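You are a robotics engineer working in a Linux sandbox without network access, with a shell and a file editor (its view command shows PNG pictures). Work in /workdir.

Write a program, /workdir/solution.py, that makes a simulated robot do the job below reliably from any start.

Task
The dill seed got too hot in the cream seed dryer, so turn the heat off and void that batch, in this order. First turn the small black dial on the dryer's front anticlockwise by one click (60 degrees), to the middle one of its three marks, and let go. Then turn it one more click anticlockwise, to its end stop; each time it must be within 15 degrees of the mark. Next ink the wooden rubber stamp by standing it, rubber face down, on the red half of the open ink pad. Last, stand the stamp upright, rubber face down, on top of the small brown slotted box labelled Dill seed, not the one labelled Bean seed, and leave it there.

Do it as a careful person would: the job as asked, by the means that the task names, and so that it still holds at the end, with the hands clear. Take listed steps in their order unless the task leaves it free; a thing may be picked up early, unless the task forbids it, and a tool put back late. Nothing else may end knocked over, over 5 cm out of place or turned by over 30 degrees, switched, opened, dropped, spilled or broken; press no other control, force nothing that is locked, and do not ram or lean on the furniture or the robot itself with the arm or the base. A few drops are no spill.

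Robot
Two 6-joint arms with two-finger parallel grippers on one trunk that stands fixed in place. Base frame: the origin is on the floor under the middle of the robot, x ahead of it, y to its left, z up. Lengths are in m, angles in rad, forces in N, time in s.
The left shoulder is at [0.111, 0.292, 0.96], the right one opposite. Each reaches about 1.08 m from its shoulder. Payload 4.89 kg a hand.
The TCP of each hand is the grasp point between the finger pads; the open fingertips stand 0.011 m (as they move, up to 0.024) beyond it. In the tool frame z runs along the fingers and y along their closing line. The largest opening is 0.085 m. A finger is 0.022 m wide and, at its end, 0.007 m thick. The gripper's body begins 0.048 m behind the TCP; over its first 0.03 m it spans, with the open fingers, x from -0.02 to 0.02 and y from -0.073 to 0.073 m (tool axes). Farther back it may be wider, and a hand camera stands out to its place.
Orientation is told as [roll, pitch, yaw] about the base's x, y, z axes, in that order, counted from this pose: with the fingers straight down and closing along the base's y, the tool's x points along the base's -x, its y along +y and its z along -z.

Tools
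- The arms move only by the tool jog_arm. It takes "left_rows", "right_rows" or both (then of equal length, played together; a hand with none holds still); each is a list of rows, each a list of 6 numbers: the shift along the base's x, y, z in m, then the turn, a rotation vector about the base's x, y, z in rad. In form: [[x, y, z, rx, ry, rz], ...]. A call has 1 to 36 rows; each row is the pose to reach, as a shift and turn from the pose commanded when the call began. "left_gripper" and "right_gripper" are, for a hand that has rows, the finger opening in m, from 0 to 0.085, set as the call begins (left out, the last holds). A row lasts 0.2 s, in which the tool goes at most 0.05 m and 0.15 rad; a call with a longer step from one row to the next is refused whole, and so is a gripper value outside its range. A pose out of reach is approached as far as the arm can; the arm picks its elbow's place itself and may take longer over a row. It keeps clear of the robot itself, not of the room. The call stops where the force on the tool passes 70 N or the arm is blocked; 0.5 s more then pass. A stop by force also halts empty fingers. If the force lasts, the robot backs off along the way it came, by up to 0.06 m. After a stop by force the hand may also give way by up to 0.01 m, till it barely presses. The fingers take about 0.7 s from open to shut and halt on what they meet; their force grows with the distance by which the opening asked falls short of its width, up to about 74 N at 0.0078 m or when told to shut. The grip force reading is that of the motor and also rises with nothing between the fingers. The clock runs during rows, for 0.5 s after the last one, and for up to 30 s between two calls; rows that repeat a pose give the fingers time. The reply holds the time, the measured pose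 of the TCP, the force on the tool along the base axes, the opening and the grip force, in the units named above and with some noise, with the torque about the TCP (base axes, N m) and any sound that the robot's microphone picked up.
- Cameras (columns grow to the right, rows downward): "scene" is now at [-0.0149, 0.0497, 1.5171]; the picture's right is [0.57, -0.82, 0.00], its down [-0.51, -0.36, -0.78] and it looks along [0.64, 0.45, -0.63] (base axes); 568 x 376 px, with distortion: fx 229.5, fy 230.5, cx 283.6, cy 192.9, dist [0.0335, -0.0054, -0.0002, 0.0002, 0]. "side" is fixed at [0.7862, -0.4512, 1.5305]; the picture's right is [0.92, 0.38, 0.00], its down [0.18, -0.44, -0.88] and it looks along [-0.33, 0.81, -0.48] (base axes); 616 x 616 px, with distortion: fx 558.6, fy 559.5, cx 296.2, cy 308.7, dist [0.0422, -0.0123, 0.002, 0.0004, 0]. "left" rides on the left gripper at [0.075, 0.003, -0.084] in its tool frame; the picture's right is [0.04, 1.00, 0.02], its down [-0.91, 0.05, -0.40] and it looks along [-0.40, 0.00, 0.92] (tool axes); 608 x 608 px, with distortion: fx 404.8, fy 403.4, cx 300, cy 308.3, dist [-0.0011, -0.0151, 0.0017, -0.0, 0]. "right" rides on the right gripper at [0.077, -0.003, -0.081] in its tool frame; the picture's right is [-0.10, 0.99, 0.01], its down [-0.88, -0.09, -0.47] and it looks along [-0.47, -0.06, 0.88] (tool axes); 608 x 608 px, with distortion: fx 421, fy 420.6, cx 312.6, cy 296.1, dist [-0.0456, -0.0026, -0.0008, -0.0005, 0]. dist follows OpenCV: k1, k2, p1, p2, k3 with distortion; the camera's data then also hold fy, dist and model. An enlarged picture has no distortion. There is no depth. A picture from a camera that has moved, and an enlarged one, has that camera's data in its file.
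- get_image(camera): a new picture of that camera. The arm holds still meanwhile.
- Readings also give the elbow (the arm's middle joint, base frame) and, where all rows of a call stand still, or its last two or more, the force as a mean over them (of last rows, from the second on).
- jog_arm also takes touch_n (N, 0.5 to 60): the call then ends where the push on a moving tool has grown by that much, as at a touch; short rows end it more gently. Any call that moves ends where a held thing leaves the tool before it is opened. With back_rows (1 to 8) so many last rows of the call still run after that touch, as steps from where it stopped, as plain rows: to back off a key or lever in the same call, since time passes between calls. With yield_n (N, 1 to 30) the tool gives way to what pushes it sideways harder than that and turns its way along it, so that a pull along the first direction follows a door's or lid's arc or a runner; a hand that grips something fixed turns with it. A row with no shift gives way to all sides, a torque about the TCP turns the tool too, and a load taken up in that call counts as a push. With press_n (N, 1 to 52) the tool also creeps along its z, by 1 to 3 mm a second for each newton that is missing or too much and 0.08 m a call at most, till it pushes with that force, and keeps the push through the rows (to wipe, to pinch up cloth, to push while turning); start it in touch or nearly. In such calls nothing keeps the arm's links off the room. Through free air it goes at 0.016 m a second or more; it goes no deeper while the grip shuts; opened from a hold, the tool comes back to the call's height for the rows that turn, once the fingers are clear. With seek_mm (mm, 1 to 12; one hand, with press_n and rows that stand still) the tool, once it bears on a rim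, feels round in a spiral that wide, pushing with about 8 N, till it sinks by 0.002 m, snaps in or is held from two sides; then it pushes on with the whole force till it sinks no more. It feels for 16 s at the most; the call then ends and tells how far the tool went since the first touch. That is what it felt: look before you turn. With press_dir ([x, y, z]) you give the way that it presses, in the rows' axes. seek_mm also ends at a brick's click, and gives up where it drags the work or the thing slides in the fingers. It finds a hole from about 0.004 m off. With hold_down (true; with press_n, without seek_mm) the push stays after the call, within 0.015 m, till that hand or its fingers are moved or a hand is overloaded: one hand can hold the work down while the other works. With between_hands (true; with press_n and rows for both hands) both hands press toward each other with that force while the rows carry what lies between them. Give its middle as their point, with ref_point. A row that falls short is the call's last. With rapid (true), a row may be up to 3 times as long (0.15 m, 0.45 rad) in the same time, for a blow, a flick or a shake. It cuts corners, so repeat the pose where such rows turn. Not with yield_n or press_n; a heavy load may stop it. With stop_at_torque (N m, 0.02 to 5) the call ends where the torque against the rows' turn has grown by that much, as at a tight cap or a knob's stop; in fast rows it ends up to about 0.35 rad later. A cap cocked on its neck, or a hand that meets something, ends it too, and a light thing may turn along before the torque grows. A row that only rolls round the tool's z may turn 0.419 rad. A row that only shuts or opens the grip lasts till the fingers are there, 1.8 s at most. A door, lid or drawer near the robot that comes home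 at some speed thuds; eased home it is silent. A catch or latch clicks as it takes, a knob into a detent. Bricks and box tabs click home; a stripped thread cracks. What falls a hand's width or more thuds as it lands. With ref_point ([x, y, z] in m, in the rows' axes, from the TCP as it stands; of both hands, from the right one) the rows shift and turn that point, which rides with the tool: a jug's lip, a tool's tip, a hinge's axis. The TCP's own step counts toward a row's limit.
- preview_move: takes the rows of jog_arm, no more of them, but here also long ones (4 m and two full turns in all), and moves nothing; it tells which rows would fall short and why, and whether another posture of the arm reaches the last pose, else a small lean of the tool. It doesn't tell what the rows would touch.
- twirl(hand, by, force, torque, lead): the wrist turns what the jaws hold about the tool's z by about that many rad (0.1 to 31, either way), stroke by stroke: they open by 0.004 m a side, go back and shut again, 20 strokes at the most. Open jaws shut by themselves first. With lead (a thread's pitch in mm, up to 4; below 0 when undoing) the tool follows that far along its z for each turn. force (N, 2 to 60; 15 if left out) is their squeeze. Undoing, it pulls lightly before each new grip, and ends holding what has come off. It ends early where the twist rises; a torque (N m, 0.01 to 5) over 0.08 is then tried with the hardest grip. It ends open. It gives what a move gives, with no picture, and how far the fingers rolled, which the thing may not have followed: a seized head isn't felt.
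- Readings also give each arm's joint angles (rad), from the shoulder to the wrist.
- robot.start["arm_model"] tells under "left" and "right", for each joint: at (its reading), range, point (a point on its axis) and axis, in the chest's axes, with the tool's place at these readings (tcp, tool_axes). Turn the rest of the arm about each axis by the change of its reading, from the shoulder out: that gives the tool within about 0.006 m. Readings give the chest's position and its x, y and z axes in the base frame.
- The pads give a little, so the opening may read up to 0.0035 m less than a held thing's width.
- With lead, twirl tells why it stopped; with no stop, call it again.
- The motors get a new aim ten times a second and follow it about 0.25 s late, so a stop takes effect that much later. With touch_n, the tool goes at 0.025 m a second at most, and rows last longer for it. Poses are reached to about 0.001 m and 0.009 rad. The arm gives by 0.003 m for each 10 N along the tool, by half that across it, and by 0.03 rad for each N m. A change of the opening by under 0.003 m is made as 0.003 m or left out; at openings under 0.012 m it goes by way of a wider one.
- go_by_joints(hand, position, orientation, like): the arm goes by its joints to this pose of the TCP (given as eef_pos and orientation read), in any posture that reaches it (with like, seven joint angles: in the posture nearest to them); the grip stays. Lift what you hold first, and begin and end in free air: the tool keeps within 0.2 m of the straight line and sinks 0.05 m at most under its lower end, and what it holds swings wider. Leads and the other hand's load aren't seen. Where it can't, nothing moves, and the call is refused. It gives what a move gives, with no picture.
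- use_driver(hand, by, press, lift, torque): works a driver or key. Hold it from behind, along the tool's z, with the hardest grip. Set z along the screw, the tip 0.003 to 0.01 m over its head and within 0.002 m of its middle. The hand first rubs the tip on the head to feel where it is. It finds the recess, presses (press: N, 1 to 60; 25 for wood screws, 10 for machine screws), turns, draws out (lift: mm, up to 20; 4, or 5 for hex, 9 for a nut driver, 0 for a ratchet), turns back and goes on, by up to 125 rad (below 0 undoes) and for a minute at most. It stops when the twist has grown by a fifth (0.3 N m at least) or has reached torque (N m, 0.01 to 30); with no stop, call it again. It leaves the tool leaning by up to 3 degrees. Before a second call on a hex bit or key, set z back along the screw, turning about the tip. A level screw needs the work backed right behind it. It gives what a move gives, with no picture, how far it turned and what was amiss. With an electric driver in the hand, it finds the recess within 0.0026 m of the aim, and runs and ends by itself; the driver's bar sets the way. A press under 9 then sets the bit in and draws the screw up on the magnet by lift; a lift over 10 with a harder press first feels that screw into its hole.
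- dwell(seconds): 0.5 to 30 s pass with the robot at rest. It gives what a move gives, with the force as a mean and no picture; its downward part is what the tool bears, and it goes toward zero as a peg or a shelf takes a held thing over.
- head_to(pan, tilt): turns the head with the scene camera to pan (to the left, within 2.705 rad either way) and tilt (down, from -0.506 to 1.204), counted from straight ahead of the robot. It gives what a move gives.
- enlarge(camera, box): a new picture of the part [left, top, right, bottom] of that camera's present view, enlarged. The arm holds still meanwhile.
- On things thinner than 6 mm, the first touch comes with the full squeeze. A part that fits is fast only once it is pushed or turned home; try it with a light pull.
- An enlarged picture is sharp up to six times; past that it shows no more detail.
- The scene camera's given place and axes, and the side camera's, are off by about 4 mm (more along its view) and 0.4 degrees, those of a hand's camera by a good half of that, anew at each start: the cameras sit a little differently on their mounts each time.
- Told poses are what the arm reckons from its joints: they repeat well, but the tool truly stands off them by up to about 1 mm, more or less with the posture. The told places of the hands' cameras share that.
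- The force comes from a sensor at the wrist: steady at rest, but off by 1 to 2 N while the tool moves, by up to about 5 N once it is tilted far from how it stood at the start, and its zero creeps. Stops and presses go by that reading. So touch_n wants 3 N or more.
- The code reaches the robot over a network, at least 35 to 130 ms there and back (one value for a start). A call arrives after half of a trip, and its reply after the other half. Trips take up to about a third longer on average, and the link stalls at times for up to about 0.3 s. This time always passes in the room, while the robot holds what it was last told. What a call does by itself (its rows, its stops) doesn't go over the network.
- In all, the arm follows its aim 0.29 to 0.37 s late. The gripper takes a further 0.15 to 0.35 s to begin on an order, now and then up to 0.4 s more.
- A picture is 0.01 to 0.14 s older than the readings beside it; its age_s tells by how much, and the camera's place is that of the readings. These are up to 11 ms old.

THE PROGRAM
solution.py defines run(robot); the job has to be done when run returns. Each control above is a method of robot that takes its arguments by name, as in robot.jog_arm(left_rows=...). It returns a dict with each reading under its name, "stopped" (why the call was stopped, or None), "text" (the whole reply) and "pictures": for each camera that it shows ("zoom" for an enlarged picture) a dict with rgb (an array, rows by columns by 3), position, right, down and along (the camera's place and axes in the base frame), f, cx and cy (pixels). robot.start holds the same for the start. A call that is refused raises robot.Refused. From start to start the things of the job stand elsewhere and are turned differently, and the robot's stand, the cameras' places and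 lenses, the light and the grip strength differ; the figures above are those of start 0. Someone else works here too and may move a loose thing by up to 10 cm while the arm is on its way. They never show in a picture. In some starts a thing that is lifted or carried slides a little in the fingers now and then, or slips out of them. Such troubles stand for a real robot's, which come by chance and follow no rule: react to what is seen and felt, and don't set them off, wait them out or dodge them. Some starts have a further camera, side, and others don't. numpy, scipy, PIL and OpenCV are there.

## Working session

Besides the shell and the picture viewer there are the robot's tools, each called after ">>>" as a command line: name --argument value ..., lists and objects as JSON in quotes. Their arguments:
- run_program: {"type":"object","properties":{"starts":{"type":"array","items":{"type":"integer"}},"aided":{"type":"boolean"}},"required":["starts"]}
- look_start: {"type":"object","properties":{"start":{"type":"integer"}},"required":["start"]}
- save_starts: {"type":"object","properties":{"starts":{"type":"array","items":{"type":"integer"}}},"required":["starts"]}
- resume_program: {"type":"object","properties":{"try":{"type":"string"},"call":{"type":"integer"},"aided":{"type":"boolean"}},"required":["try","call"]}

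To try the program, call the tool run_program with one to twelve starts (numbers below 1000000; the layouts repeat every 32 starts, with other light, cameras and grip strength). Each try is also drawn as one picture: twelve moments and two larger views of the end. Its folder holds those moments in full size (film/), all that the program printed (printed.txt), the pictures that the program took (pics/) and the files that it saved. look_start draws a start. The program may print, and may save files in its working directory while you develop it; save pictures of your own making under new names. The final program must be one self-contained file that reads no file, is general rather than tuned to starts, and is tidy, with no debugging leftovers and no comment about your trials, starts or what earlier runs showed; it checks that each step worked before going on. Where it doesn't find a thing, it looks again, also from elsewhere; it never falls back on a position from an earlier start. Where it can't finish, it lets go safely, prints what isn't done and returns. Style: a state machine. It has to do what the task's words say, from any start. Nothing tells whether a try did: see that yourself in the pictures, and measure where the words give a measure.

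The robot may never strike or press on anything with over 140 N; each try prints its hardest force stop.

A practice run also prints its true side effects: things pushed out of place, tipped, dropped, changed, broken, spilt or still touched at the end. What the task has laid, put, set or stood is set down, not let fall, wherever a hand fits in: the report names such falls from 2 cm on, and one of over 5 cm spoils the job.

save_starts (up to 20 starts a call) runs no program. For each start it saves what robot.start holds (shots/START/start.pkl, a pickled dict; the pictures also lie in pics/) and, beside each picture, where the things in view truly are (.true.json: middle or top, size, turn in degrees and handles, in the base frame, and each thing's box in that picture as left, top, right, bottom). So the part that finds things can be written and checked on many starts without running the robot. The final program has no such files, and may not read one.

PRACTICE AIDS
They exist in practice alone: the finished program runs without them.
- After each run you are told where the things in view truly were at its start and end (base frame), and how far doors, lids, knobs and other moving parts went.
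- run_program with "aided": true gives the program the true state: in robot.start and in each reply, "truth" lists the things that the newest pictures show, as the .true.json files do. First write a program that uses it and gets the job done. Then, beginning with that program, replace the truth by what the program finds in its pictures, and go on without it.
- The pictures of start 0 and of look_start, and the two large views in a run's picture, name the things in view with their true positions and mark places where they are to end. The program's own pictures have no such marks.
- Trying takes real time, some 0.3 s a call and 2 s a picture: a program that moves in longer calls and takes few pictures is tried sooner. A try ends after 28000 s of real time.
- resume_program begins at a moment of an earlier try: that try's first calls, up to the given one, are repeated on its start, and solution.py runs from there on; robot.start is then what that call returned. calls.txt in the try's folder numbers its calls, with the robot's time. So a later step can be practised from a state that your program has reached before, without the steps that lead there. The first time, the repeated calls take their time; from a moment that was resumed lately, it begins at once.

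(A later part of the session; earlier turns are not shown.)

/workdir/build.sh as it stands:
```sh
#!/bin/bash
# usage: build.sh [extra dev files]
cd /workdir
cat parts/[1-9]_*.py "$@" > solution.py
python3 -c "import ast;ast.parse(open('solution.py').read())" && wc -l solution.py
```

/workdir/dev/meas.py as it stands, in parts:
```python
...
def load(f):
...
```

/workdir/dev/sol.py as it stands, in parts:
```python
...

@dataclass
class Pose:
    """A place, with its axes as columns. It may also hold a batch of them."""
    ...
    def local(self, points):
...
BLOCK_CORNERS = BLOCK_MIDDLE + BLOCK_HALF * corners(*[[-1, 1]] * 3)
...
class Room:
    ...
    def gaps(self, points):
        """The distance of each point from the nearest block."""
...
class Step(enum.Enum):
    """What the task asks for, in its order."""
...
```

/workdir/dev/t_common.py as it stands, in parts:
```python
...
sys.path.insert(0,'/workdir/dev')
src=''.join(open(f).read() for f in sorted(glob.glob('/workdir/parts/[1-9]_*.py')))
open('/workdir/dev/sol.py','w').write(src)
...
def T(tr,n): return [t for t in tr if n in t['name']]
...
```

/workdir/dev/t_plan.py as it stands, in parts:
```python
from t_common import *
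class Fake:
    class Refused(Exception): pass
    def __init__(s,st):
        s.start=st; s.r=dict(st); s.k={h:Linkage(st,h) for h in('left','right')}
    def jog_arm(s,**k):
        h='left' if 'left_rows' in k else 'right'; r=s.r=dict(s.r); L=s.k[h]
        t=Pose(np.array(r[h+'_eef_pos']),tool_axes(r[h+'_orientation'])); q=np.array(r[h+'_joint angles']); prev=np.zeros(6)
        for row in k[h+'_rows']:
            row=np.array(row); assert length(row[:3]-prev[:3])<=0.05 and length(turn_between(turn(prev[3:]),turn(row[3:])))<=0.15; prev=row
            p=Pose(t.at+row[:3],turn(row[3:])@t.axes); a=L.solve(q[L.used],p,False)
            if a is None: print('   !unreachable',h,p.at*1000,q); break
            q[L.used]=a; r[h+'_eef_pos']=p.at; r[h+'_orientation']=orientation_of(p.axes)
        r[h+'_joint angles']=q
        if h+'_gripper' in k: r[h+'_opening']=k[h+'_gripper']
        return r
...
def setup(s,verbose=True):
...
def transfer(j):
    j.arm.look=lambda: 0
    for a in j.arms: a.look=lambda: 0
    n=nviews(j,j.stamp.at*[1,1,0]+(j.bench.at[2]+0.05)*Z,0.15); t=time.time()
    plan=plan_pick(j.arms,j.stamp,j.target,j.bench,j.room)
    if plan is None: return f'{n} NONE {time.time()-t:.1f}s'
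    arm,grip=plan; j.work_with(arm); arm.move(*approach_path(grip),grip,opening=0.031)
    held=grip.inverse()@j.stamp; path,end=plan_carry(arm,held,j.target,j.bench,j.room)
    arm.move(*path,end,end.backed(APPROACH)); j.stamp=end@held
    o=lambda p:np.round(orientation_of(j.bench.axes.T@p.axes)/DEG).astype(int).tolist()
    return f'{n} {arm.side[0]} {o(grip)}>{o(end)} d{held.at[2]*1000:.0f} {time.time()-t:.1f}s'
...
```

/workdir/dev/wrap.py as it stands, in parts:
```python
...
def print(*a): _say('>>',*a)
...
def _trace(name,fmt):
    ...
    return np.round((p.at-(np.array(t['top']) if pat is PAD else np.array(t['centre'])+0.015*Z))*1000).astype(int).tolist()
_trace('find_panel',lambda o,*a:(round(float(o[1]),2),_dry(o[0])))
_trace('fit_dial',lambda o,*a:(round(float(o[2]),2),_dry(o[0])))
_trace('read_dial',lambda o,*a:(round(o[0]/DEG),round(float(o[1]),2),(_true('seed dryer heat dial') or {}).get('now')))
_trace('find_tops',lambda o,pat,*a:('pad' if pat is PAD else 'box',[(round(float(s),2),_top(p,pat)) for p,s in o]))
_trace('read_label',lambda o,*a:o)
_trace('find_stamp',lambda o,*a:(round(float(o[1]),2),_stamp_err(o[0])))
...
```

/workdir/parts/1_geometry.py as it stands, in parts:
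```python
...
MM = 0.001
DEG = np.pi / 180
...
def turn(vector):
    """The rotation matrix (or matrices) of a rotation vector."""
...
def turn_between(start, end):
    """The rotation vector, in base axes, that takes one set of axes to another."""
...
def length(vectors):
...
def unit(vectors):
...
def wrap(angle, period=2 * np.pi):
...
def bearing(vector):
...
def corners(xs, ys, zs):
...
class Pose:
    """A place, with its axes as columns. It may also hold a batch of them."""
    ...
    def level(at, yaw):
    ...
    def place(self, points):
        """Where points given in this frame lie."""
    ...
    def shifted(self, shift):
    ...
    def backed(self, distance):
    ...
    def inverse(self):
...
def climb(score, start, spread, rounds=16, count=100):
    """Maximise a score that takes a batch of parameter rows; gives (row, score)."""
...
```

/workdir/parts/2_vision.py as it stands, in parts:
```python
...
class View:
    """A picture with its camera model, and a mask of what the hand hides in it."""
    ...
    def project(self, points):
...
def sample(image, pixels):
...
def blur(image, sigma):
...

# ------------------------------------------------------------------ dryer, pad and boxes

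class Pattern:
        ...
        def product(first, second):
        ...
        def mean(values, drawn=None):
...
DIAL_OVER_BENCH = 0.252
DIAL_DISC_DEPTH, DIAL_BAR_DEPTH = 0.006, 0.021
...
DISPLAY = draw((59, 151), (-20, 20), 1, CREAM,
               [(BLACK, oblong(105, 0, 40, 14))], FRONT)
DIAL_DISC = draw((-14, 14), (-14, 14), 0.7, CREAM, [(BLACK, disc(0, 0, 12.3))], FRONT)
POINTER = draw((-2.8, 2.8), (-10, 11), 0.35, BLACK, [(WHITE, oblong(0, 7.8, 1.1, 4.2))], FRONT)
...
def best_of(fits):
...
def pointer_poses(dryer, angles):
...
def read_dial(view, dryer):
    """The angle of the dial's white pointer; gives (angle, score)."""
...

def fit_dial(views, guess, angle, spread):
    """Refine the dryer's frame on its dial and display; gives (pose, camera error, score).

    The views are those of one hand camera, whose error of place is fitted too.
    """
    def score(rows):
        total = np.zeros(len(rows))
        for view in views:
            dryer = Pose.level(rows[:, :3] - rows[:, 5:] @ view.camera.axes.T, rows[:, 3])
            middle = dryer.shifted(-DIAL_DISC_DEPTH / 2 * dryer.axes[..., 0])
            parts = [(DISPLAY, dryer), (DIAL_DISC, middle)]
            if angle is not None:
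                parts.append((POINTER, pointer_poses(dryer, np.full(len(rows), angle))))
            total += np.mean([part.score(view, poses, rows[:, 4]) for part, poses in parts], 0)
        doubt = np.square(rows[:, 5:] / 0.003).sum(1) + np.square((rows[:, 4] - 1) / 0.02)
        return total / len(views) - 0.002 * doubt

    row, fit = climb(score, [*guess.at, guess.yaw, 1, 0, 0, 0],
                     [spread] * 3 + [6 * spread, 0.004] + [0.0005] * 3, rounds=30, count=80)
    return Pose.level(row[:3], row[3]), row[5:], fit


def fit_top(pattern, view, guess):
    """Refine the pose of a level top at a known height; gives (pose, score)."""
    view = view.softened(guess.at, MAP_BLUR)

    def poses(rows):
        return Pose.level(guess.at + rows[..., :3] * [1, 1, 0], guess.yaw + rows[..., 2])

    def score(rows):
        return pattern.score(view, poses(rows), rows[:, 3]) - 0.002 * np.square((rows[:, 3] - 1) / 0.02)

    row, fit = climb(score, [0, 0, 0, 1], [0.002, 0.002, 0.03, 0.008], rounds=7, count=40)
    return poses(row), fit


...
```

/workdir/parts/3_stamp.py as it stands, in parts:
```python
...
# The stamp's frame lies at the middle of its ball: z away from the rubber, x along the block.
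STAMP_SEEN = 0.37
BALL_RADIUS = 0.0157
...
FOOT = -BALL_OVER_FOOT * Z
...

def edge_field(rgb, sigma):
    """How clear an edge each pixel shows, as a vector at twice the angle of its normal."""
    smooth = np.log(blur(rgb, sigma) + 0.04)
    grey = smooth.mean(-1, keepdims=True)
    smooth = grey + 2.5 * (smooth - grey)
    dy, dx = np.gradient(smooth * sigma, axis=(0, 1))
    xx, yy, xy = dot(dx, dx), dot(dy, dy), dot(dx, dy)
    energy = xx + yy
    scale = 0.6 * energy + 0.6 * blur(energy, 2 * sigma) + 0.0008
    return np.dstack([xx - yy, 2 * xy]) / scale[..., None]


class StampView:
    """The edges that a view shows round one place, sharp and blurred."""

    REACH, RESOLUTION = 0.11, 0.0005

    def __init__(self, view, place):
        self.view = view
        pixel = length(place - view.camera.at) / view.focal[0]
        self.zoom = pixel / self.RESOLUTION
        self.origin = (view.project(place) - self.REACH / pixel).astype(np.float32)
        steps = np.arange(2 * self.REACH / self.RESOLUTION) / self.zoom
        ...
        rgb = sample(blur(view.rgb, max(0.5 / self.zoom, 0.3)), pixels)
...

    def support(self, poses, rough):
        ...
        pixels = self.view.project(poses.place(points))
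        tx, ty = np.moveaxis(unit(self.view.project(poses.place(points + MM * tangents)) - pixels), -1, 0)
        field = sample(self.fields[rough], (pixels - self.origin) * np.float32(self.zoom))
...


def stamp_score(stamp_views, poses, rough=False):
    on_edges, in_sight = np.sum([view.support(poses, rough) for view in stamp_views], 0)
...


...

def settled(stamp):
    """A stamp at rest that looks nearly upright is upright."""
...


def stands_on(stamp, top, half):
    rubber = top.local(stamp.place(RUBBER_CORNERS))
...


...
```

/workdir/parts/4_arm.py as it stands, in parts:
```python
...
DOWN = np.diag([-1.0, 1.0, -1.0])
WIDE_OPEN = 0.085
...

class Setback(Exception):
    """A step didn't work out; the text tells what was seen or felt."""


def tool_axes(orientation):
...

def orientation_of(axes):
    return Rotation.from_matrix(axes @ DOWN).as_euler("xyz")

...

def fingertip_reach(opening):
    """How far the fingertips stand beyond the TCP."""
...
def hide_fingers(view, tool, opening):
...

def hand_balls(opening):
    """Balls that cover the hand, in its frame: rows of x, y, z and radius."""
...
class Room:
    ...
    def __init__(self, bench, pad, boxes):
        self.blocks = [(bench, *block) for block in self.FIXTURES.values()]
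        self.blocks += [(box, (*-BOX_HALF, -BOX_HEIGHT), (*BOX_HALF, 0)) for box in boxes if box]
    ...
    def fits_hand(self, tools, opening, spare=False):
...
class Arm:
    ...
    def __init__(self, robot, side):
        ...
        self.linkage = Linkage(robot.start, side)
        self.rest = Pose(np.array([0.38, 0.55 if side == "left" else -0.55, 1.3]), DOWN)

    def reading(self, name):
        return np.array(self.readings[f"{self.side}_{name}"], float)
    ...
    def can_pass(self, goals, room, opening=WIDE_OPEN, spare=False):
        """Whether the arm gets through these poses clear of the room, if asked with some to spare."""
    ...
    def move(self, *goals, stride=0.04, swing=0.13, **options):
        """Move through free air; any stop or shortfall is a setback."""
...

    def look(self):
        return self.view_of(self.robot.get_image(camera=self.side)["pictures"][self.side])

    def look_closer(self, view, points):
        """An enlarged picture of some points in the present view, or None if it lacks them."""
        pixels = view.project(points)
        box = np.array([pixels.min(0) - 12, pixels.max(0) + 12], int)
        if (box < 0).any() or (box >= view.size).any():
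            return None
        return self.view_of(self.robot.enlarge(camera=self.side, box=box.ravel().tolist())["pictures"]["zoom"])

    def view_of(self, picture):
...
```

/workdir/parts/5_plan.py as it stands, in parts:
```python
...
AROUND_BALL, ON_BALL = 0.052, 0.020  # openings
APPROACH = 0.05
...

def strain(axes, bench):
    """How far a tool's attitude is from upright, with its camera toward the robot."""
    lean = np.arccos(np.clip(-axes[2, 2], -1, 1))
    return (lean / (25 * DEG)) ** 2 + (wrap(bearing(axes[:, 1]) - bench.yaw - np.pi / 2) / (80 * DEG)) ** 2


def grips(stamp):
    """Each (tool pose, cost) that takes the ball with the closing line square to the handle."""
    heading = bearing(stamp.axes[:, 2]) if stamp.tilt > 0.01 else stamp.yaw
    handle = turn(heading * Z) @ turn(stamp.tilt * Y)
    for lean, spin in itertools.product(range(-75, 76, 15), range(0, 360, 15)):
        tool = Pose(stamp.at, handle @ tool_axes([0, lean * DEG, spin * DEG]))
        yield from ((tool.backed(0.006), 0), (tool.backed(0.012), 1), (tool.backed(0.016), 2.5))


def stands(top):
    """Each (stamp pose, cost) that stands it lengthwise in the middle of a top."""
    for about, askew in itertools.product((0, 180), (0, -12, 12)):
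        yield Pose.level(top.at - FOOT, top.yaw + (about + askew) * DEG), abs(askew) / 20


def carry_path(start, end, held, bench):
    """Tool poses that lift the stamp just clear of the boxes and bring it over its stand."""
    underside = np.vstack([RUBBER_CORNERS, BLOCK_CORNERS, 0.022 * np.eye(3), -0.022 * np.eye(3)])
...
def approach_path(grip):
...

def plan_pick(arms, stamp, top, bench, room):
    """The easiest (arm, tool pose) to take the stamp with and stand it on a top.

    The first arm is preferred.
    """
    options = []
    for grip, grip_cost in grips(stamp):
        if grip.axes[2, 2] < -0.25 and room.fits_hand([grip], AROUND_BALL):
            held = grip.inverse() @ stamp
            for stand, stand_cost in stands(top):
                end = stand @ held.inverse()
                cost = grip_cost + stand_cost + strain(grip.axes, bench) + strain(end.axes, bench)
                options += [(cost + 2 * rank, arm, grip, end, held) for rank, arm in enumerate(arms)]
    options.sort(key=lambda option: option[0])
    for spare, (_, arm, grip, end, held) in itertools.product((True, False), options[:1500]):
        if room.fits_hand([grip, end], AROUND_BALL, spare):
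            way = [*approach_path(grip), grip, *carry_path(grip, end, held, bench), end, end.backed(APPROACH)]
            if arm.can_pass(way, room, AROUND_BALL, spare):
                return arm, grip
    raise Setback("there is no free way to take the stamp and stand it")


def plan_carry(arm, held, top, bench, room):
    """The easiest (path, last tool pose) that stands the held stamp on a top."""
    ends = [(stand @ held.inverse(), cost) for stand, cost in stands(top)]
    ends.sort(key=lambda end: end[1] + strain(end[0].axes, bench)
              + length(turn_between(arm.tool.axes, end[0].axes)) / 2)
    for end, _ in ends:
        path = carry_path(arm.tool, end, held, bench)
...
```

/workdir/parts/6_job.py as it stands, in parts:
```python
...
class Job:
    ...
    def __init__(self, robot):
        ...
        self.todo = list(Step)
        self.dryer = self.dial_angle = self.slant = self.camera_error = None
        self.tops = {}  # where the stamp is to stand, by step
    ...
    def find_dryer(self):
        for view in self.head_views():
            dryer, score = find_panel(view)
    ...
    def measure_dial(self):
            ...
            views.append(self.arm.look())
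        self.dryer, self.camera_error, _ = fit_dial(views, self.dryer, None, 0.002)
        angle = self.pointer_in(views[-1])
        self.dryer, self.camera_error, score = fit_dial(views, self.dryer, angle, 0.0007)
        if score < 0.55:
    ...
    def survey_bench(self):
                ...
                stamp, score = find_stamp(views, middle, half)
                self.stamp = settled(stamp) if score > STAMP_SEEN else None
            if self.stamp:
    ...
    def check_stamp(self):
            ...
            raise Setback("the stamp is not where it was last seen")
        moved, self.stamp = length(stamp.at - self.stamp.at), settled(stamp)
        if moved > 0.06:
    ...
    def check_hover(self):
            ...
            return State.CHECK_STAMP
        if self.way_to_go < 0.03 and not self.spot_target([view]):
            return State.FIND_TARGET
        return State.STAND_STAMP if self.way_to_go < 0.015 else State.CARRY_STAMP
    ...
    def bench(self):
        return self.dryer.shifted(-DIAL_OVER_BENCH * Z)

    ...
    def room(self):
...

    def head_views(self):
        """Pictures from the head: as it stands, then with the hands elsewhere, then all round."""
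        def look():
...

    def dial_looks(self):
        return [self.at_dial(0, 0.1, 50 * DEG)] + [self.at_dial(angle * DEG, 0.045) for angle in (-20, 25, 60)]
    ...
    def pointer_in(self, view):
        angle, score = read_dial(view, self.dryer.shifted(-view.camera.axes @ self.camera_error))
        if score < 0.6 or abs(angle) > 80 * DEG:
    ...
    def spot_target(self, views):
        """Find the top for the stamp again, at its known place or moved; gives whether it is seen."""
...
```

View /tmp/a.png

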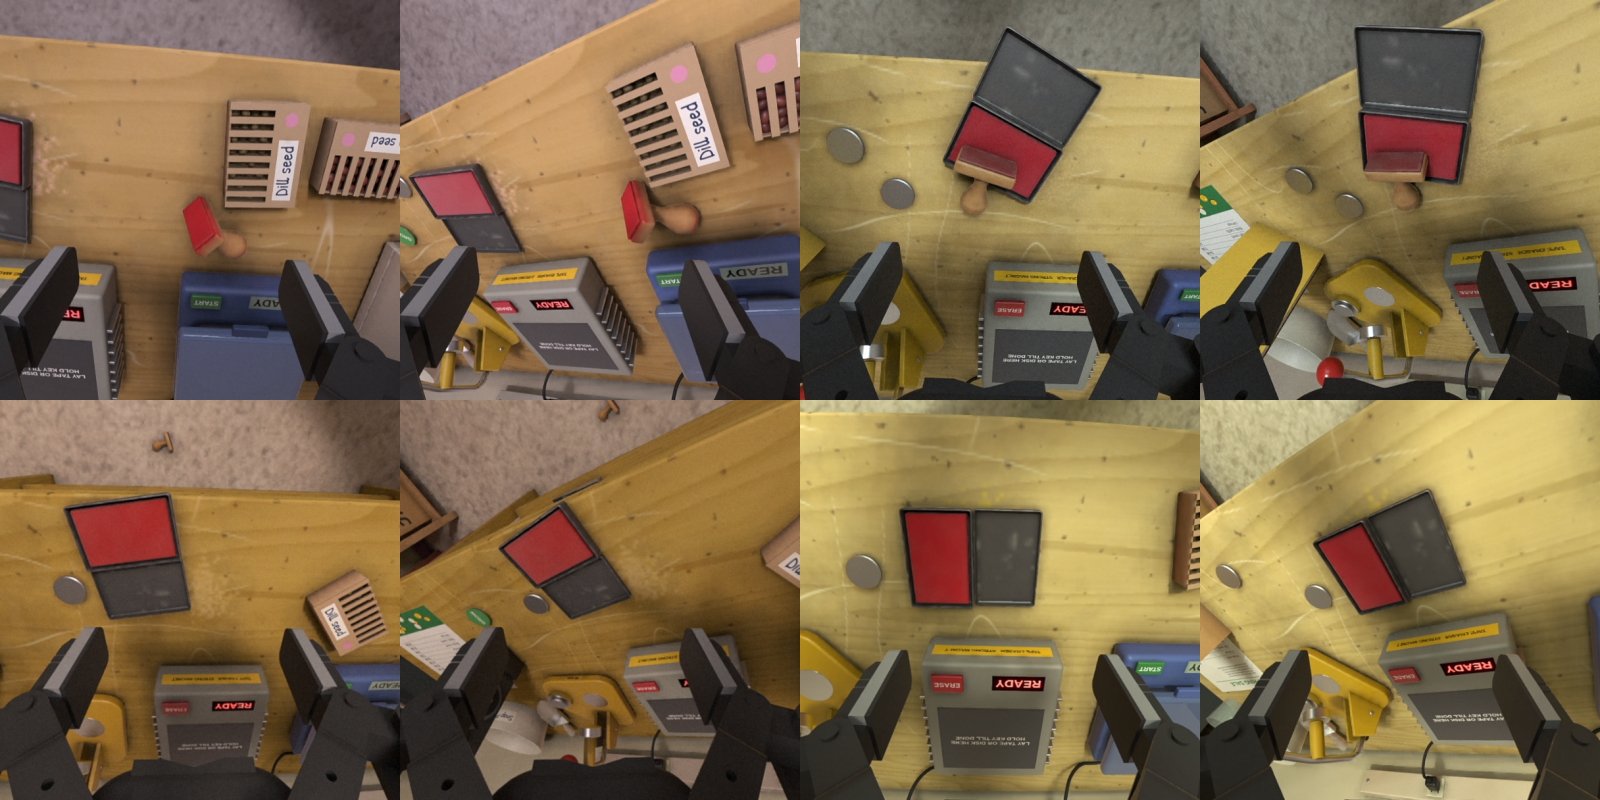

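```bash
cd /workdir && cp -r parts /tmp/parts_bak1 && cat > dev/ed.py <<'E'
G,V,S,A,P,J=['/workdir/parts/'+n for n in('1_geometry.py','2_vision.py','3_stamp.py','4_arm.py','5_plan.py','6_job.py')]
def sub(p,a,b):
    s=open(p).read(); assert s.count(a)==1,(p,a,s.count(a)); open(p,'w').write(s.replace(a,b))
def span(p,a,b,new):
    s=open(p).read(); i=s.index(a); j=s.index(b,i) if b else len(s); open(p,'w').write(s[:i]+new+s[j:]); return s[i:j]
E
cd dev && python3 - <<'E'
from ed import *
# edge field moves to the picture helpers
ef=span(S,'def edge_field','class StampView','')
sub(V,'''# ------------------------------------------------------------------ dryer, pad and boxes
''',ef+'''def agreement(edges, directions):
    """How well samples of an edge field run along these directions in the picture."""
    x, y = np.moveaxis(unit(directions), -1, 0)
    return edges[..., 0] * (y * y - x * x) - 2 * edges[..., 1] * x * y


# ------------------------------------------------------------------ dryer, pad and boxes
''')
span(S,'        tx, ty = np.moveaxis(','def stamp_score','''        edges = sample(self.fields[rough], (pixels - self.origin) * np.float32(self.zoom))
        on_edges = agreement(edges, self.view.project(poses.place(points + MM * tangents)) - pixels)
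        parts = [0, weights.shape[1] - len(EDGE_POINTS)]
        return [np.add.reduceat(weights * share, parts, 1) for share in (on_edges, edges[..., 2])]


''')
sub(S,'STAMP_SEEN = 0.37','STAMP_SEEN = 0.41')
span(S,'def settled','def stands_on','''def settled(stamp, bench):
    """A stamp at rest that looks nearly upright is upright, and its ball isn't sunk in the bench."""
    stamp = stamp.shifted(max(bench.at[2] + BALL_RADIUS - stamp.at[2], 0) * Z)
    return Pose.level(stamp.at, stamp.yaw) if stamp.tilt < 8 * DEG else stamp


''')
span(V,'def fit_dial','def fit_top','''def fit_dial(views, guess, angle, spread):
    """Refine the dryer's frame on its display and dial, at an angle if known; gives (pose, score)."""
    def score(rows):
        dryer, scales = Pose.level(rows[:, :3], rows[:, 3]), rows[:, 4]
        parts = [(DISPLAY, dryer), (DIAL_DISC, dryer.shifted(-DIAL_DISC_DEPTH / 2 * dryer.axes[..., 0]))]
        if angle is not None:
            parts.append((POINTER, pointer_poses(dryer, np.full(len(rows), angle))))
        scores = [part.score(view, poses, scales) for view in views for part, poses in parts]
        return np.mean(scores, 0) - 0.002 * np.square((scales - 1) / 0.015)

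    row, fit = climb(score, [*guess.at, guess.yaw, 1], [spread] * 3 + [6 * spread, 0.004],
                     rounds=20, count=60)
    return Pose.level(row[:3], row[3]), fit


''')
span(A,'def orientation_of','def fingertip_reach','''def lean_and_twist(axes):
    """A tool's attitude as a lean about the base's x and y, after a twist about the upright."""
    lean = unit(np.cross(axes[:, 2], Z)) * np.arccos(np.clip(-axes[2, 2], -1, 1))
    return lean + bearing(turn(-lean) @ -axes[:, 0]) * Z


def glide(start, goals, stride, swing):
    """Evenly spaced tool poses through the goals. The twist never wraps, so nor does the wrist."""
    poses = []
    for here, there in zip([start, *goals], goals):
        first, last = lean_and_twist(here.axes), lean_and_twist(there.axes)
        angle = length((last - first)[:2]) + abs((last - first)[2])
        count = int(max(length(there.at - here.at) / stride, angle / swing)) + 1
        for part in np.arange(1, count + 1) / count:
            *lean, twist = first + part * (last - first)
            poses.append(Pose(here.at + part * (there.at - here.at), turn([*lean, 0]) @ turn(twist * Z) @ DOWN))
    return poses


''')
sub(A,'''def hand_balls(opening):''','''def camera_offset(view, tool, opening):
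    """How far a hand's camera sits from its told place, in tool axes; gives (offset, score).

    It is told by where the edges of the finger pads appear in the picture.
    """
    ends = PAD_EDGES + [0, opening / 2, fingertip_reach(opening)]
    starts, ends = np.swapaxes(np.vstack([ends, ends * [1, -1, 1]]), 0, 1)
    points = np.linspace(starts, ends, 12).reshape(-1, 3)
    steps = np.tile(MM * unit(ends - starts), (12, 1))
    sharp = edge_field(view.rgb, 1.2)

    def score(offsets, field=sharp):
        pixels, ahead = (view.project(tool.place(part - offsets[:, None])) for part in (points, points + steps))
        return agreement(sample(field, pixels), ahead - pixels).mean(1)

    trials = corners(*[np.arange(-10.5, 11, 0.75) * MM] * 3)
    return climb(score, trials[score(trials, blur(sharp, 1.2)).argmax()], [0.0004] * 3, rounds=8)


def hand_balls(opening):''')
sub(A,'''

class Setback''','''
PAD_EDGES = np.array([[[11, 1.3, -5], [11, 1.3, -35]], [[11, 7.5, -5], [11, 7.5, -35]],
                      [[-11, 0, -5], [-11, 0, -35]], [[-6, 0, 0], [6, 0, 0]],
                      [[11, 2.3, -37.5], [11, 6.5, -37.5]]]) * MM  # from the tip of a finger's inside


class Setback''')
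s=open(A).read().replace('PAD_EDGES','FINGER_EDGES'); open(A,'w').write(s)
sub(A,'for block in self.FIXTURES.values()]','for block in self.FIXTURES.values() if bench]')
sub(A,'''1.3]), DOWN)
''','''1.3]), DOWN)
        self.camera_fit = np.zeros(3), 0.55  # the best (offset, score) so far
''')
span(A,'    def look(self):','    def look_closer','''    def look(self):
        view = View(self.robot.get_image(camera=self.side)["pictures"][self.side])
        if self.opening > WIDE_OPEN - 0.002 and self.camera_fit[1] < 0.7:
            self.camera_fit = best_of([self.camera_fit, camera_offset(view, self.tool, self.opening)])
        return self.corrected(view)

''')
span(A,'        return self.view_of(self.robot.enlarge',None,'''        reply = self.robot.enlarge(camera=self.side, box=box.ravel().tolist())
        return self.corrected(View(reply["pictures"]["zoom"]))

    def corrected(self, view):
        view.camera = view.camera.shifted(self.tool.axes @ self.camera_fit[0])
        hide_fingers(view, self.tool, self.opening)
        return view


''')
span(P,'def strain','def carry_path','''def strain(axes, bench):
    """How far a tool's attitude is from upright, with its camera toward the robot."""
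    *lean, twist = lean_and_twist(axes)
    return (length(lean) / (25 * DEG)) ** 2 + (wrap(twist - bench.yaw) / (80 * DEG)) ** 2


def grips(stamp):
    """Each (tool pose, cost) that takes the ball with the closing line square to the handle."""
    heading = bearing(stamp.axes[:, 2]) if stamp.tilt > 0.01 else stamp.yaw
    handle = turn(heading * Z) @ turn(stamp.tilt * Y)
    for lean, spin in itertools.product(range(-90, 91, 15), range(0, 360, 15)):
        tool = Pose(stamp.at, handle @ tool_axes([0, lean * DEG, spin * DEG]))
        yield from ((tool.backed(0.009), 0), (tool.backed(0.014), 1.5))


def stands(top):
    """Each (stamp pose, cost) that stands it in the middle of a top, at best lengthwise."""
    for about, askew in itertools.product((0, 180), (0, -12, 12, -35, 35, -60, 60, 90)):
        cost = abs(askew) / 20 if abs(askew) < 20 else 4
        yield Pose.level(top.at - FOOT, top.yaw + (about + askew) * DEG), cost


''')
span(P,'def plan_pick','def plan_carry','''def plan_pick(arms, stamp, top, bench, room):
    """The easiest (arm, tool pose) to take the stamp with and stand it on a top.

    The first arm is preferred.
    """
    for spare in (True, False):
        options = []
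        for (rank, arm), (grip, grip_cost) in itertools.product(enumerate(arms), grips(stamp)):
            if grip.axes[2, 2] < -0.45 and arm.can_pass([*approach_path(grip), grip], room, AROUND_BALL, spare):
                cost = 2 * rank + grip_cost + strain(grip.axes, bench)
                options += [(cost + end_cost, arm, grip, end)
                            for end, end_cost in last_poses(grip.inverse() @ stamp, top, bench)]
        for _, arm, grip, end in sorted(options, key=lambda option: option[0]):
            if room.fits_hand([end], AROUND_BALL, spare):
                way = [*approach_path(grip), grip, *carry_path(grip, end, grip.inverse() @ stamp, bench), end]
                if arm.can_pass([*way, end.backed(APPROACH)], room, AROUND_BALL, spare):
                    return arm, grip
    raise Setback("there is no free way to take the stamp and stand it")


''')
span(P,'def stands(top)','def carry_path','''def last_poses(held, top, bench):
    """Each (tool pose, cost) that stands the held stamp in the middle of a top, at best lengthwise."""
    for about, askew in itertools.product((0, 180), (0, -12, 12, -35, 35, -60, 60, 90)):
        tool = Pose.level(top.at - FOOT, top.yaw + (about + askew) * DEG) @ held.inverse()
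        yield tool, strain(tool.axes, bench) + min(abs(askew / 15) ** 2, 4)


''')
span(P,'    ends = [(stand @ held','    for end, _ in ends','''    ends = sorted(last_poses(held, top, bench),
                  key=lambda end: end[1] + length(turn_between(arm.tool.axes, end[0].axes)) / 2)
''')
sub(J,'self.dryer = self.dial_angle = self.slant = self.camera_error = None','self.dryer = self.dial_angle = self.slant = None')
sub(J,'self.dryer, self.camera_error, _ = fit_dial','self.dryer, _ = fit_dial')
sub(J,'self.dryer, self.camera_error, score = fit_dial','self.dryer, score = fit_dial')
sub(J,'read_dial(view, self.dryer.shifted(-view.camera.axes @ self.camera_error))','read_dial(view, self.dryer)')
sub(J,'self.stamp = settled(stamp) if','self.stamp = settled(stamp, self.bench) if')
sub(J,'self.stamp.at), settled(stamp)','self.stamp.at), settled(stamp, self.bench)')
sub(J,'return self.dryer.shifted(-DIAL_OVER_BENCH * Z)','return self.dryer and self.dryer.shifted(-DIAL_OVER_BENCH * Z)')
sub(J,'for view in self.head_views():','for view in self.room_views():')
span(J,'    def head_views','    def dial_looks','''    def room_views(self):
        """Pictures from the head; from the hands, as an elbow may be in its way; then all round."""
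        def head_view():
            return View(self.robot.get_image(camera="scene")["pictures"]["scene"])

        yield head_view()
        ahead = self.robot.start["head pan, tilt"][0]
        for aside, arm in itertools.product((0.3, -0.5, 1.0), self.arms):
            here = arm.tool
            pose = Pose(here.at + 0.05 * Z, tool_axes([0, -50 * DEG, ahead + aside]))
            if arm.can_pass([pose], self.room):
                arm.move(pose)
                view = arm.look()
                arm.move(here)
                yield view
        for aside in (0.8, -0.8, 0):
            self.robot.head_to(pan=ahead + aside, tilt=0.55)
            yield head_view()

''')
sub(J,'''        if self.way_to_go < 0.03 and not self.spot_target([view]):
''','''        top_in_view = self.way_to_go < 0.03 and self.arm.tool.tilt > 145 * DEG
        if top_in_view and not self.spot_target([view]):
''')
s=open('wrap.py').read().replace("round(float(o[2]),2),_dry","round(float(o[1]),2),_dry").replace('orientation_of','lean_and_twist').replace("_trace('read_label'","_trace('camera_offset',lambda o,*a:(np.round(o[0]*1000,1).tolist(),round(float(o[1]),2)))\n_trace('read_label'"); open('wrap.py','w').write(s)
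s=open('t_plan.py').read().replace("o=lambda p:np.round(orientation_of(j.bench.axes.T@p.axes)","o=lambda p:np.round(lean_and_twist(j.bench.axes.T@p.axes)").replace("class Fake","def orientation_of(axes): return Rotation.from_matrix(axes @ DOWN).as_euler('xyz')\nclass Fake"); open('t_plan.py','w').write(s)
E
python3 - <<'E'
import pickle,json
for s in range(20):
    st=pickle.load(open(f'/workdir/shots/{s}/start.pkl','rb'))
    if s==0: print([k for k in st])
    print(s,st['head pan, tilt'],st['left_eef_pos'],st['right_eef_pos'],list(st['pictures']))
E
OMP_NUM_THREADS=1 python3 t_plan.py
```

```text
['stopped', 'text', 'clock', 'left_eef_pos', 'left_orientation', 'left_ft_force', 'left_moment', 'left_opening', 'left_finger_force', 'left_joint angles', 'left_elbow', 'right_eef_pos', 'right_orientation', 'right_ft_force', 'right_moment', 'right_opening', 'right_finger_force', 'right_joint angles', 'right_elbow', 'chest position', 'chest axes', 'head pan, tilt', 'pictures', 'arm_model']
0 [0.609, 0.679] [0.3857, 0.4064, 1.2752] [0.3868, 0.0334, 1.276] ['scene', 'right', 'left', 'side']
1 [0.185, 0.653] [0.3178, 0.2225, 1.3376] [0.3818, -0.0695, 1.2829] ['scene', 'right', 'left', 'side']
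2 [0.044, 0.593] [0.3722, 0.11, 1.337] [0.3258, -0.2104, 1.3282] ['scene', 'right', 'left', 'side']
3 [-0.002, 0.637] [0.3978, 0.5741, 1.2696] [0.351, -0.1655, 1.307] ['scene', 'right', 'left', 'side']
4 [0.243, 0.628] [0.3757, 0.0983, 1.3032] [0.3559, -0.1542, 1.2739] ['scene', 'right', 'left', 'side']
5 [-0.771, 0.609] [0.443, 0.4328, 1.2663] [0.3148, -0.355, 1.3839] ['scene', 'right', 'left', 'side']
6 [-0.641, 0.759] [0.3815, -0.0708, 1.2769] [0.3273, -0.3438, 1.3494] ['scene', 'right', 'left', 'side']
7 [-0.045, 0.705] [0.3631, 0.6232, 1.2752] [0.3636, -0.1351, 1.3233] ['scene', 'right', 'left', 'side']
8 [0.061, 0.492] [0.3739, 0.616, 1.2863] [0.3586, -0.1476, 1.2858] ['scene', 'right', 'left', 'side']
9 [0.058, 0.567] [0.3709, 0.1144, 1.3273] [0.3272, -0.2091, 1.3437] ['scene', 'right', 'left', 'side']
10 [0.087, 0.677] [0.3583, 0.6239, 1.3138] [0.3698, -0.1182, 1.2821] ['scene', 'right', 'left', 'side']
11 [0.066, 0.51] [0.3742, 0.1024, 1.2849] [0.3483, -0.1697, 1.2857] ['scene', 'right', 'left', 'side']
12 [-0.003, 0.766] [0.372, 0.6134, 1.2762] [0.3658, -0.1301, 1.2763] ['scene', 'right', 'left', 'side']
13 [0.129, 0.421] [0.2766, 0.5238, 1.3365] [0.4225, -0.2159, 1.28] ['scene', 'right', 'left', 'side']
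14 [-0.103, 0.75] [0.3773, 0.0932, 1.3276] [0.3189, -0.221, 1.3182] ['scene', 'right', 'left', 'side']
15 [-0.096, 0.567] [0.3822, 0.0678, 1.2721] [0.4137, -0.2321, 1.272] ['scene', 'right', 'left', 'side']
16 [0.778, 0.674] [0.3495, 0.4384, 1.2721] [0.3842, 0.0491, 1.2715] ['scene', 'right', 'left', 'side']
17 [0.599, 0.792] [0.3048, 0.4705, 1.3152] [0.3844, 0.0545, 1.2682] ['scene', 'right', 'left', 'side']
18 [0.138, 0.628] [0.3683, 0.123, 1.286] [0.4178, -0.2243, 1.2853] ['scene', 'right', 'left', 'side']
19 [0.84, 0.616] [0.2894, 0.3763, 1.3203] [0.3883, 0.0119, 1.2924] ['scene', 'right', 'left', 'side']
0 43 left 45 lll lll lll lll 3 3 | 3 l [0, 0, 4]>[0, 0, 8] d9 10.2s | 3 l [0, 0, 38]>[0, 0, -24] d9 9.0s | 3
1 7 left 45 rrr lll lrr rrr 3 3 | 3 r [0, 0, 37]>[0, 0, -51] d9 7.8s | 3 r [-15, -2, -81]>[6, -14, 23] d9 9.8s | 3
2 1 left 45 rrr rrr rrr rrr 3 3 | 3 r [0, 0, -26]>[0, 0, 12] d9 9.8s | 3 r [0, 0, 42]>[0, 0, -45] d9 8.6s | 3
3 6 left 45 rrr rrr rrr rrr 3 3 | 3 r [0, 0, -36]>[0, 0, 38] d9 8.5s | 3 r [0, 0, -7]>[0, 0, -6] d9 9.4s | 3
4 6 left 45 rrr lll lrr rrr 3 3 | 3 r [0, 0, -1]>[0, 0, 3] d9 10.1s | 3 r [0, 0, 3]>[0, 0, -24] d9 6.0s | 3
5 -41 left 45 rrr rrr rrr rrr 3 3 | 3 r [0, 0, -38]>[0, 0, 30] d9 9.3s | 3 r [0, 0, 0]>[0, 0, 14] d9 8.8s | 3
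6 -45 left 45 rrr rrr rrr rrr 3 3 | 3 r [0, 0, 14]>[0, 0, -16] d9 10.0s | 3 r [0, 0, 29]>[0, 0, -30] d9 8.6s | 3
7 1 left 45 rrr lll lrr rrr 3 3 | 3 r [0, 0, 12]>[0, 0, -12] d9 9.8s | 3 r [0, 0, 3]>[0, 0, 4] d9 7.3s | 3
8 3 left 45 rrr lll lrr rrr 3 3 | 3 r [0, 0, -31]>[0, 0, 40] d9 10.0s | 3 r [0, 0, 10]>[0, 0, -1] d9 9.5s | 3
9 4 left 45 rrr lll lrr rrr 3 3 | 3 r [0, 0, -35]>[0, 0, 23] d9 9.3s | 3 r [0, 0, -37]>[0, 0, 32] d9 9.3s | 3
10 1 left 45 rrr lll lrr rrr 3 3 | 3 r [0, 0, 38]>[0, 0, -32] d9 9.4s | 3 r [0, 0, -17]>[0, 0, 9] d9 8.9s | 3
11 2 left 45 rrr lll lrr rrr 3 3 | 3 r [0, 0, -25]>[0, 0, 13] d9 8.2s | 3 r [0, 0, -32]>[0, 0, 41] d9 8.1s | 3
12 1 left 45 rrr lll lrr rrr 3 3 | 3 r [0, 0, 34]>[0, 0, -39] d9 8.6s | 3 r [0, 0, 6]>[0, 0, -19] d9 9.0s | 3
13 0 left 45 rrr lll lrr rrr 3 3 | 3 r [0, 0, 45]>[0, 0, -40] d9 9.0s | 3 r [0, 0, -40]>[0, 0, 45] d9 8.5s | 3
14 0 left 45 rrr rrr rrr rrr 3 3 | 3 r [0, 0, 2]>[0, 0, 11] d9 10.4s | 3 r [0, 0, 41]>[0, 0, -43] d9 7.1s | 3
15 -7 left 45 rrr lll lrr rrr 3 3 | 3 r [0, 0, 17]>[0, 0, -25] d9 9.5s | 3 r [0, 0, -10]>[0, 0, 5] d9 8.8s | 3
16 43 left 45 lll lll lll lll 3 3 | 3 l [0, 0, -8]>[0, 0, -2] d9 8.8s | 3 l [0, 0, -32]>[0, 0, 34] d9 9.4s | 3
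17 39 left 45 lll lll ll lll 3 3 | 3 l [0, 0, 1]>[0, 0, 6] d9 10.0s | 3 l [0, 0, 36]>[0, 0, -41] d9 8.2s | 3
18 1 left 45 rrr lll lrr rrr 3 3 | 3 r [0, 0, 27]>[0, 0, -22] d9 7.7s | 3 r [0, 0, -7]>[0, 0, -6] d9 8.3s | 3
19 45 left 45 lll lll lll lll 3 3 | 3 l [0, 0, 6]>[0, 0, -4] d9 8.5s | 3 l [0, 0, -4]>[0, 0, -2] d9 9.8s | 3
```

```bash
cd /workdir/dev && python3 - <<'E'
from ed import *
span(P,'    for spare in (True, False):\n        options = []','    raise Setback("there is no free way to take','''    options = []
    for grip, grip_cost in grips(stamp):
        if grip.axes[2, 2] < -0.45 and room.fits_hand([grip], AROUND_BALL):
            for end, end_cost in last_poses(grip.inverse() @ stamp, top, bench):
                cost = grip_cost + strain(grip.axes, bench) + end_cost
                options += [(cost + 2 * rank, arm, grip, end) for rank, arm in enumerate(arms)]
    options.sort(key=lambda option: option[0])
    reachable = {}
    for spare, (_, arm, grip, end) in itertools.product((True, False), options):
        way, key = [*approach_path(grip), grip], (spare, arm, grip)
        if key not in reachable:
            reachable[key] = arm.can_pass(way, room, AROUND_BALL, spare)
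        if reachable[key] and room.fits_hand([end], AROUND_BALL, spare):
            way += [*carry_path(grip, end, grip.inverse() @ stamp, bench), end, end.backed(APPROACH)]
            if arm.can_pass(way, room, AROUND_BALL, spare):
                return arm, grip
''')
sub(G,'@dataclass\n','@dataclass(eq=False)\n')
E
cat > t_lying.py <<'E'
from t_plan import *
rng=np.random.default_rng(int(sys.argv[1])); ok=n=0
for s in range(int(sys.argv[1]),20,2):
  for rep in range(3):
    j=setup(s,False); j.todo=j.todo[2+rep%2:]
    a,b=j.tops[Step.INK].at,j.tops[Step.VOID].at
    while 1:
        tilt,spin=[(90,90),(90,90),(108,0)][rng.integers(3)]; h=rng.uniform(-180,180)
        at=a+(b-a)*rng.uniform(0.1,0.9)+rng.normal(size=3)*0.03; at[2]=j.bench.at[2]+BALL_RADIUS
        ax=j.bench.axes@turn(h*DEG*Z)@turn(tilt*DEG*Y)@turn(spin*DEG*Z); st=Pose(at+0.04*ax[:,2]*[1,1,0],ax)
        R=j.room; R.blocks=R.blocks[1:]
        if R.gaps(st.at)>0.017 and R.gaps(st.place(BLOCK_CORNERS)).min()>0.003 and j.bench.local(st.at)[0]>-0.16: break
    j.stamp=st; t=time.time(); n+=1
    try: r=transfer(j); ok+=1
    except Setback as e: r=f'NONE {time.time()-t:.0f}s'
    print(s,tilt,f'h{h:.0f} x{j.bench.local(st.at)[0]*1000:.0f} gap{R.gaps(st.at)*1000:.0f}',r,flush=True)
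print(ok,n)
E
(OMP_NUM_THREADS=1 timeout 560 python3 t_lying.py 0 > /tmp/o0 2>&1 & sleep 1; OMP_NUM_THREADS=1 timeout 560 python3 t_lying.py 1 > /tmp/o1 2>&1; wait; cat /tmp/o0 /tmp/o1 | cut -c1-90)
```

```text
0 90 h38 x-70 gap30 3 l [-9, 12, 38]>[11, -74, 8] d14 0.7s
0 90 h15 x-36 gap78 3 l [-4, 14, 15]>[45, -60, 36] d14 0.5s
0 90 h53 x-58 gap44 3 l [-12, 9, 53]>[11, -74, 8] d14 0.8s
/workdir/dev/sol.py:846: UserWarning: Gimbal lock detected. Setting third angle to zero si
  self.readings = self.robot.jog_arm(**{f"{self.side}_rows": rows + rows[-1:] * 2}, **opti
2 108 h67 x-72 gap42 3 r [-17, 7, -113]>[90, -4, -93] d14 0.1s
2 90 h9 x-32 gap53 3 r [-2, 15, 9]>[75, 1, 90] d14 0.1s
2 108 h-51 x14 gap61 NONE 0s
4 108 h140 x11 gap64 3 r [-21, -25, -40]>[-75, -3, 93] d14 0.2s
4 90 h103 x-32 gap64 3 r [-29, -7, 103]>[-25, -55, -24] d14 0.1s
4 108 h159 x-134 gap85 3 r [-12, -31, -21]>[-75, -3, 93] d14 0.5s
6 90 h-21 x46 gap29 NONE 0s
6 90 h93 x-43 gap72 3 r [-30, -1, -87]>[-15, 58, 15] d14 0.1s
6 108 h168 x-52 gap35 NONE 0s
8 108 h123 x-96 gap46 3 r [-28, -18, -57]>[-69, 29, 67] d14 0.3s
8 90 h31 x-58 gap58 3 r [-8, 13, 31]>[72, -20, 74] d14 0.5s
8 108 h116 x-146 gap74 3 r [-30, -15, -64]>[-69, 29, 67] d14 0.3s
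10 90 h-152 x-117 gap57 3 r [14, -26, 28]>[-58, -13, 103] d14 0.1s
10 90 h4 x10 gap65 NONE 0s
10 108 h-120 x-112 gap43 3 r [29, -16, 60]>[32, -68, -155] d14 0.3s
12 108 h9 x-80 gap80 NONE 0s
12 90 h-178 x-43 gap90 3 r [1, -30, 2]>[59, 11, -79] d14 0.1s
12 90 h-154 x-11 gap81 3 r [13, -27, 26]>[-49, -35, 126] d14 0.1s
14 90 h133 x-104 gap32 NONE 0s
14 90 h-66 x27 gap32 NONE 0s
14 90 h-114 x-74 gap56 3 r [27, -12, -114]>[-4, -60, -4] d14 0.1s
16 90 h73 x34 gap41 NONE 0s
16 90 h171 x-129 gap90 3 l [-5, -30, -9]>[26, 54, -26] d14 0.1s
16 108 h131 x-103 gap27 NONE 0s
18 90 h30 x-60 gap48 3 r [-15, 26, 30]>[-55, -24, -67] d14 0.3s
18 108 h12 x-123 gap45 NONE 0s
18 90 h131 x-46 gap48 3 r [-11, -10, -49]>[-69, -30, 113] d14 0.4s
20 30
1 90 h118 x-104 gap52 3 r [-13, -7, 118]>[12, -74, 9] d14 0.1s
1 90 h-35 x-76 gap48 3 r [17, 25, -35]>[-7, -60, -7] d14 0.2s
1 90 h3 x-57 gap70 NONE 1s
/workdir/dev/sol.py:846: UserWarning: Gimbal lock detected. Setting third angle to zero si
  self.readings = self.robot.jog_arm(**{f"{self.side}_rows": rows + rows[-1:] * 2}, **opti
3 90 h128 x-105 gap44 3 r [0, 0, -52]>[84, -33, -112] d9 0.1s
3 90 h-177 x-157 gap111 3 r [1, -30, 3]>[56, -21, -111] d14 0.1s
3 90 h142 x-101 gap109 3 r [-18, -24, -38]>[-56, 22, 68] d14 0.1s
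5 90 h-66 x-26 gap88 3 r [27, 12, -66]>[-60, 0, -90] d14 0.1s
5 90 h-86 x-93 gap19 3 r [15, 1, 94]>[73, 19, -76] d14 0.1s
5 90 h55 x-4 gap79 3 r [-12, 9, -125]>[-75, 0, 90] d14 0.3s
7 108 h-107 x-51 gap30 NONE 0s
7 108 h68 x-47 gap19 NONE 0s
7 90 h38 x-12 gap27 NONE 0s
9 90 h22 x-42 gap65 3 r [-11, 28, 22]>[8, -59, 8] d14 0.2s
9 90 h84 x-80 gap71 3 r [-30, 3, 84]>[58, -14, 77] d14 0.1s
9 90 h167 x-141 gap94 3 r [-7, -29, -13]>[-41, 44, 43] d14 0.3s
11 90 h-124 x-93 gap110 3 r [25, -17, 56]>[-53, -28, 118] d14 0.1s
11 90 h158 x-133 gap77 3 r [-11, -28, -22]>[45, 40, -49] d14 0.3s
11 90 h54 x-22 gap67 3 r [-12, 9, -126]>[-66, -36, 118] d14 0.4s
13 108 h-147 x-83 gap44 3 r [18, -28, 33]>[-70, -26, 110] d14 0.6s
13 90 h22 x-9 gap36 NONE 0s
13 90 h54 x-41 gap50 3 r [-12, 9, -126]>[40, -64, -148] d14 0.6s
15 90 h-84 x-47 gap45 3 r [15, 2, 96]>[-32, -68, 155] d14 0.2s
15 108 h-2 x-73 gap72 3 r [1, 33, -2]>[74, -13, 80] d14 0.1s
15 90 h100 x-65 gap81 3 r [-30, -5, 100]>[-25, -54, -25] d14 0.1s
17 90 h-5 x-56 gap90 3 l [3, 30, -5]>[-10, -59, -9] d14 0.1s
17 90 h-122 x-112 gap62 3 l [25, -16, 58]>[-60, -4, 94] d14 0.1s
17 90 h63 x-72 gap94 3 l [-13, 7, -117]>[33, -68, -154] d14 1.1s
19 108 h168 x-107 gap101 3 l [-7, -32, -12]>[-15, 74, 11] d14 0.4s
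19 90 h175 x-141 gap110 3 l [-2, -30, -5]>[22, 56, -22] d14 0.2s
19 90 h76 x-150 gap88 3 l [-29, 7, 76]>[12, -59, 11] d14 0.1s
25 30
```

```bash
cd /workdir/dev && python3 - <<'E'
from ed import *
span(P,'def last_poses','def carry_path','''def last_poses(held, top, bench):
    """Each (tool pose, cost) that stands the held stamp in the middle of a top, at best lengthwise.

    The hand may lean far out over the bench's edge, but not along the bench, where things stand.
    """
    for about, askew in itertools.product((0, 180), (0, -12, 12, -35, 35, -60, 60, 90)):
        tool = Pose.level(top.at - FOOT, top.yaw + (about + askew) * DEG) @ held.inverse()
        if abs(tool.axes[:, 2] @ bench.axes[:, 1]) < 0.65:
            yield tool, strain(tool.axes, bench) + min((askew / 15) ** 2, 4)


''')
E
(OMP_NUM_THREADS=1 timeout 560 python3 t_lying.py 0 > /tmp/o0 2>&1 & sleep 1; OMP_NUM_THREADS=1 timeout 560 python3 t_lying.py 1 > /tmp/o1 2>&1; wait; tail -qn1 /tmp/o0 /tmp/o1; cat /tmp/o0 /tmp/o1 | grep NONE | tr '\n' ';'); cd .. && ./build.sh dev/wrap.py
```

```text
16 30
22 30
2 108 h67 x-72 gap42 NONE 0s;2 108 h-51 x14 gap61 NONE 0s;4 108 h140 x11 gap64 NONE 1s;4 108 h159 x-134 gap85 NONE 1s;6 90 h-21 x46 gap29 NONE 0s;6 108 h168 x-52 gap35 NONE 0s;8 90 h31 x-58 gap58 NONE 1s;10 90 h4 x10 gap65 NONE 0s;12 108 h9 x-80 gap80 NONE 0s;14 90 h133 x-104 gap32 NONE 0s;14 90 h-66 x27 gap32 NONE 0s;16 90 h73 x34 gap41 NONE 0s;16 108 h131 x-103 gap27 NONE 0s;18 108 h12 x-123 gap45 NONE 0s;1 90 h3 x-57 gap70 NONE 1s;3 90 h128 x-105 gap44 NONE 0s;5 90 h55 x-4 gap79 NONE 1s;7 108 h-107 x-51 gap30 NONE 0s;7 108 h68 x-47 gap19 NONE 0s;7 90 h38 x-12 gap27 NONE 0s;13 108 h-147 x-83 gap44 NONE 1s;13 90 h22 x-9 gap36 NONE 0s;1478 solution.py
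```

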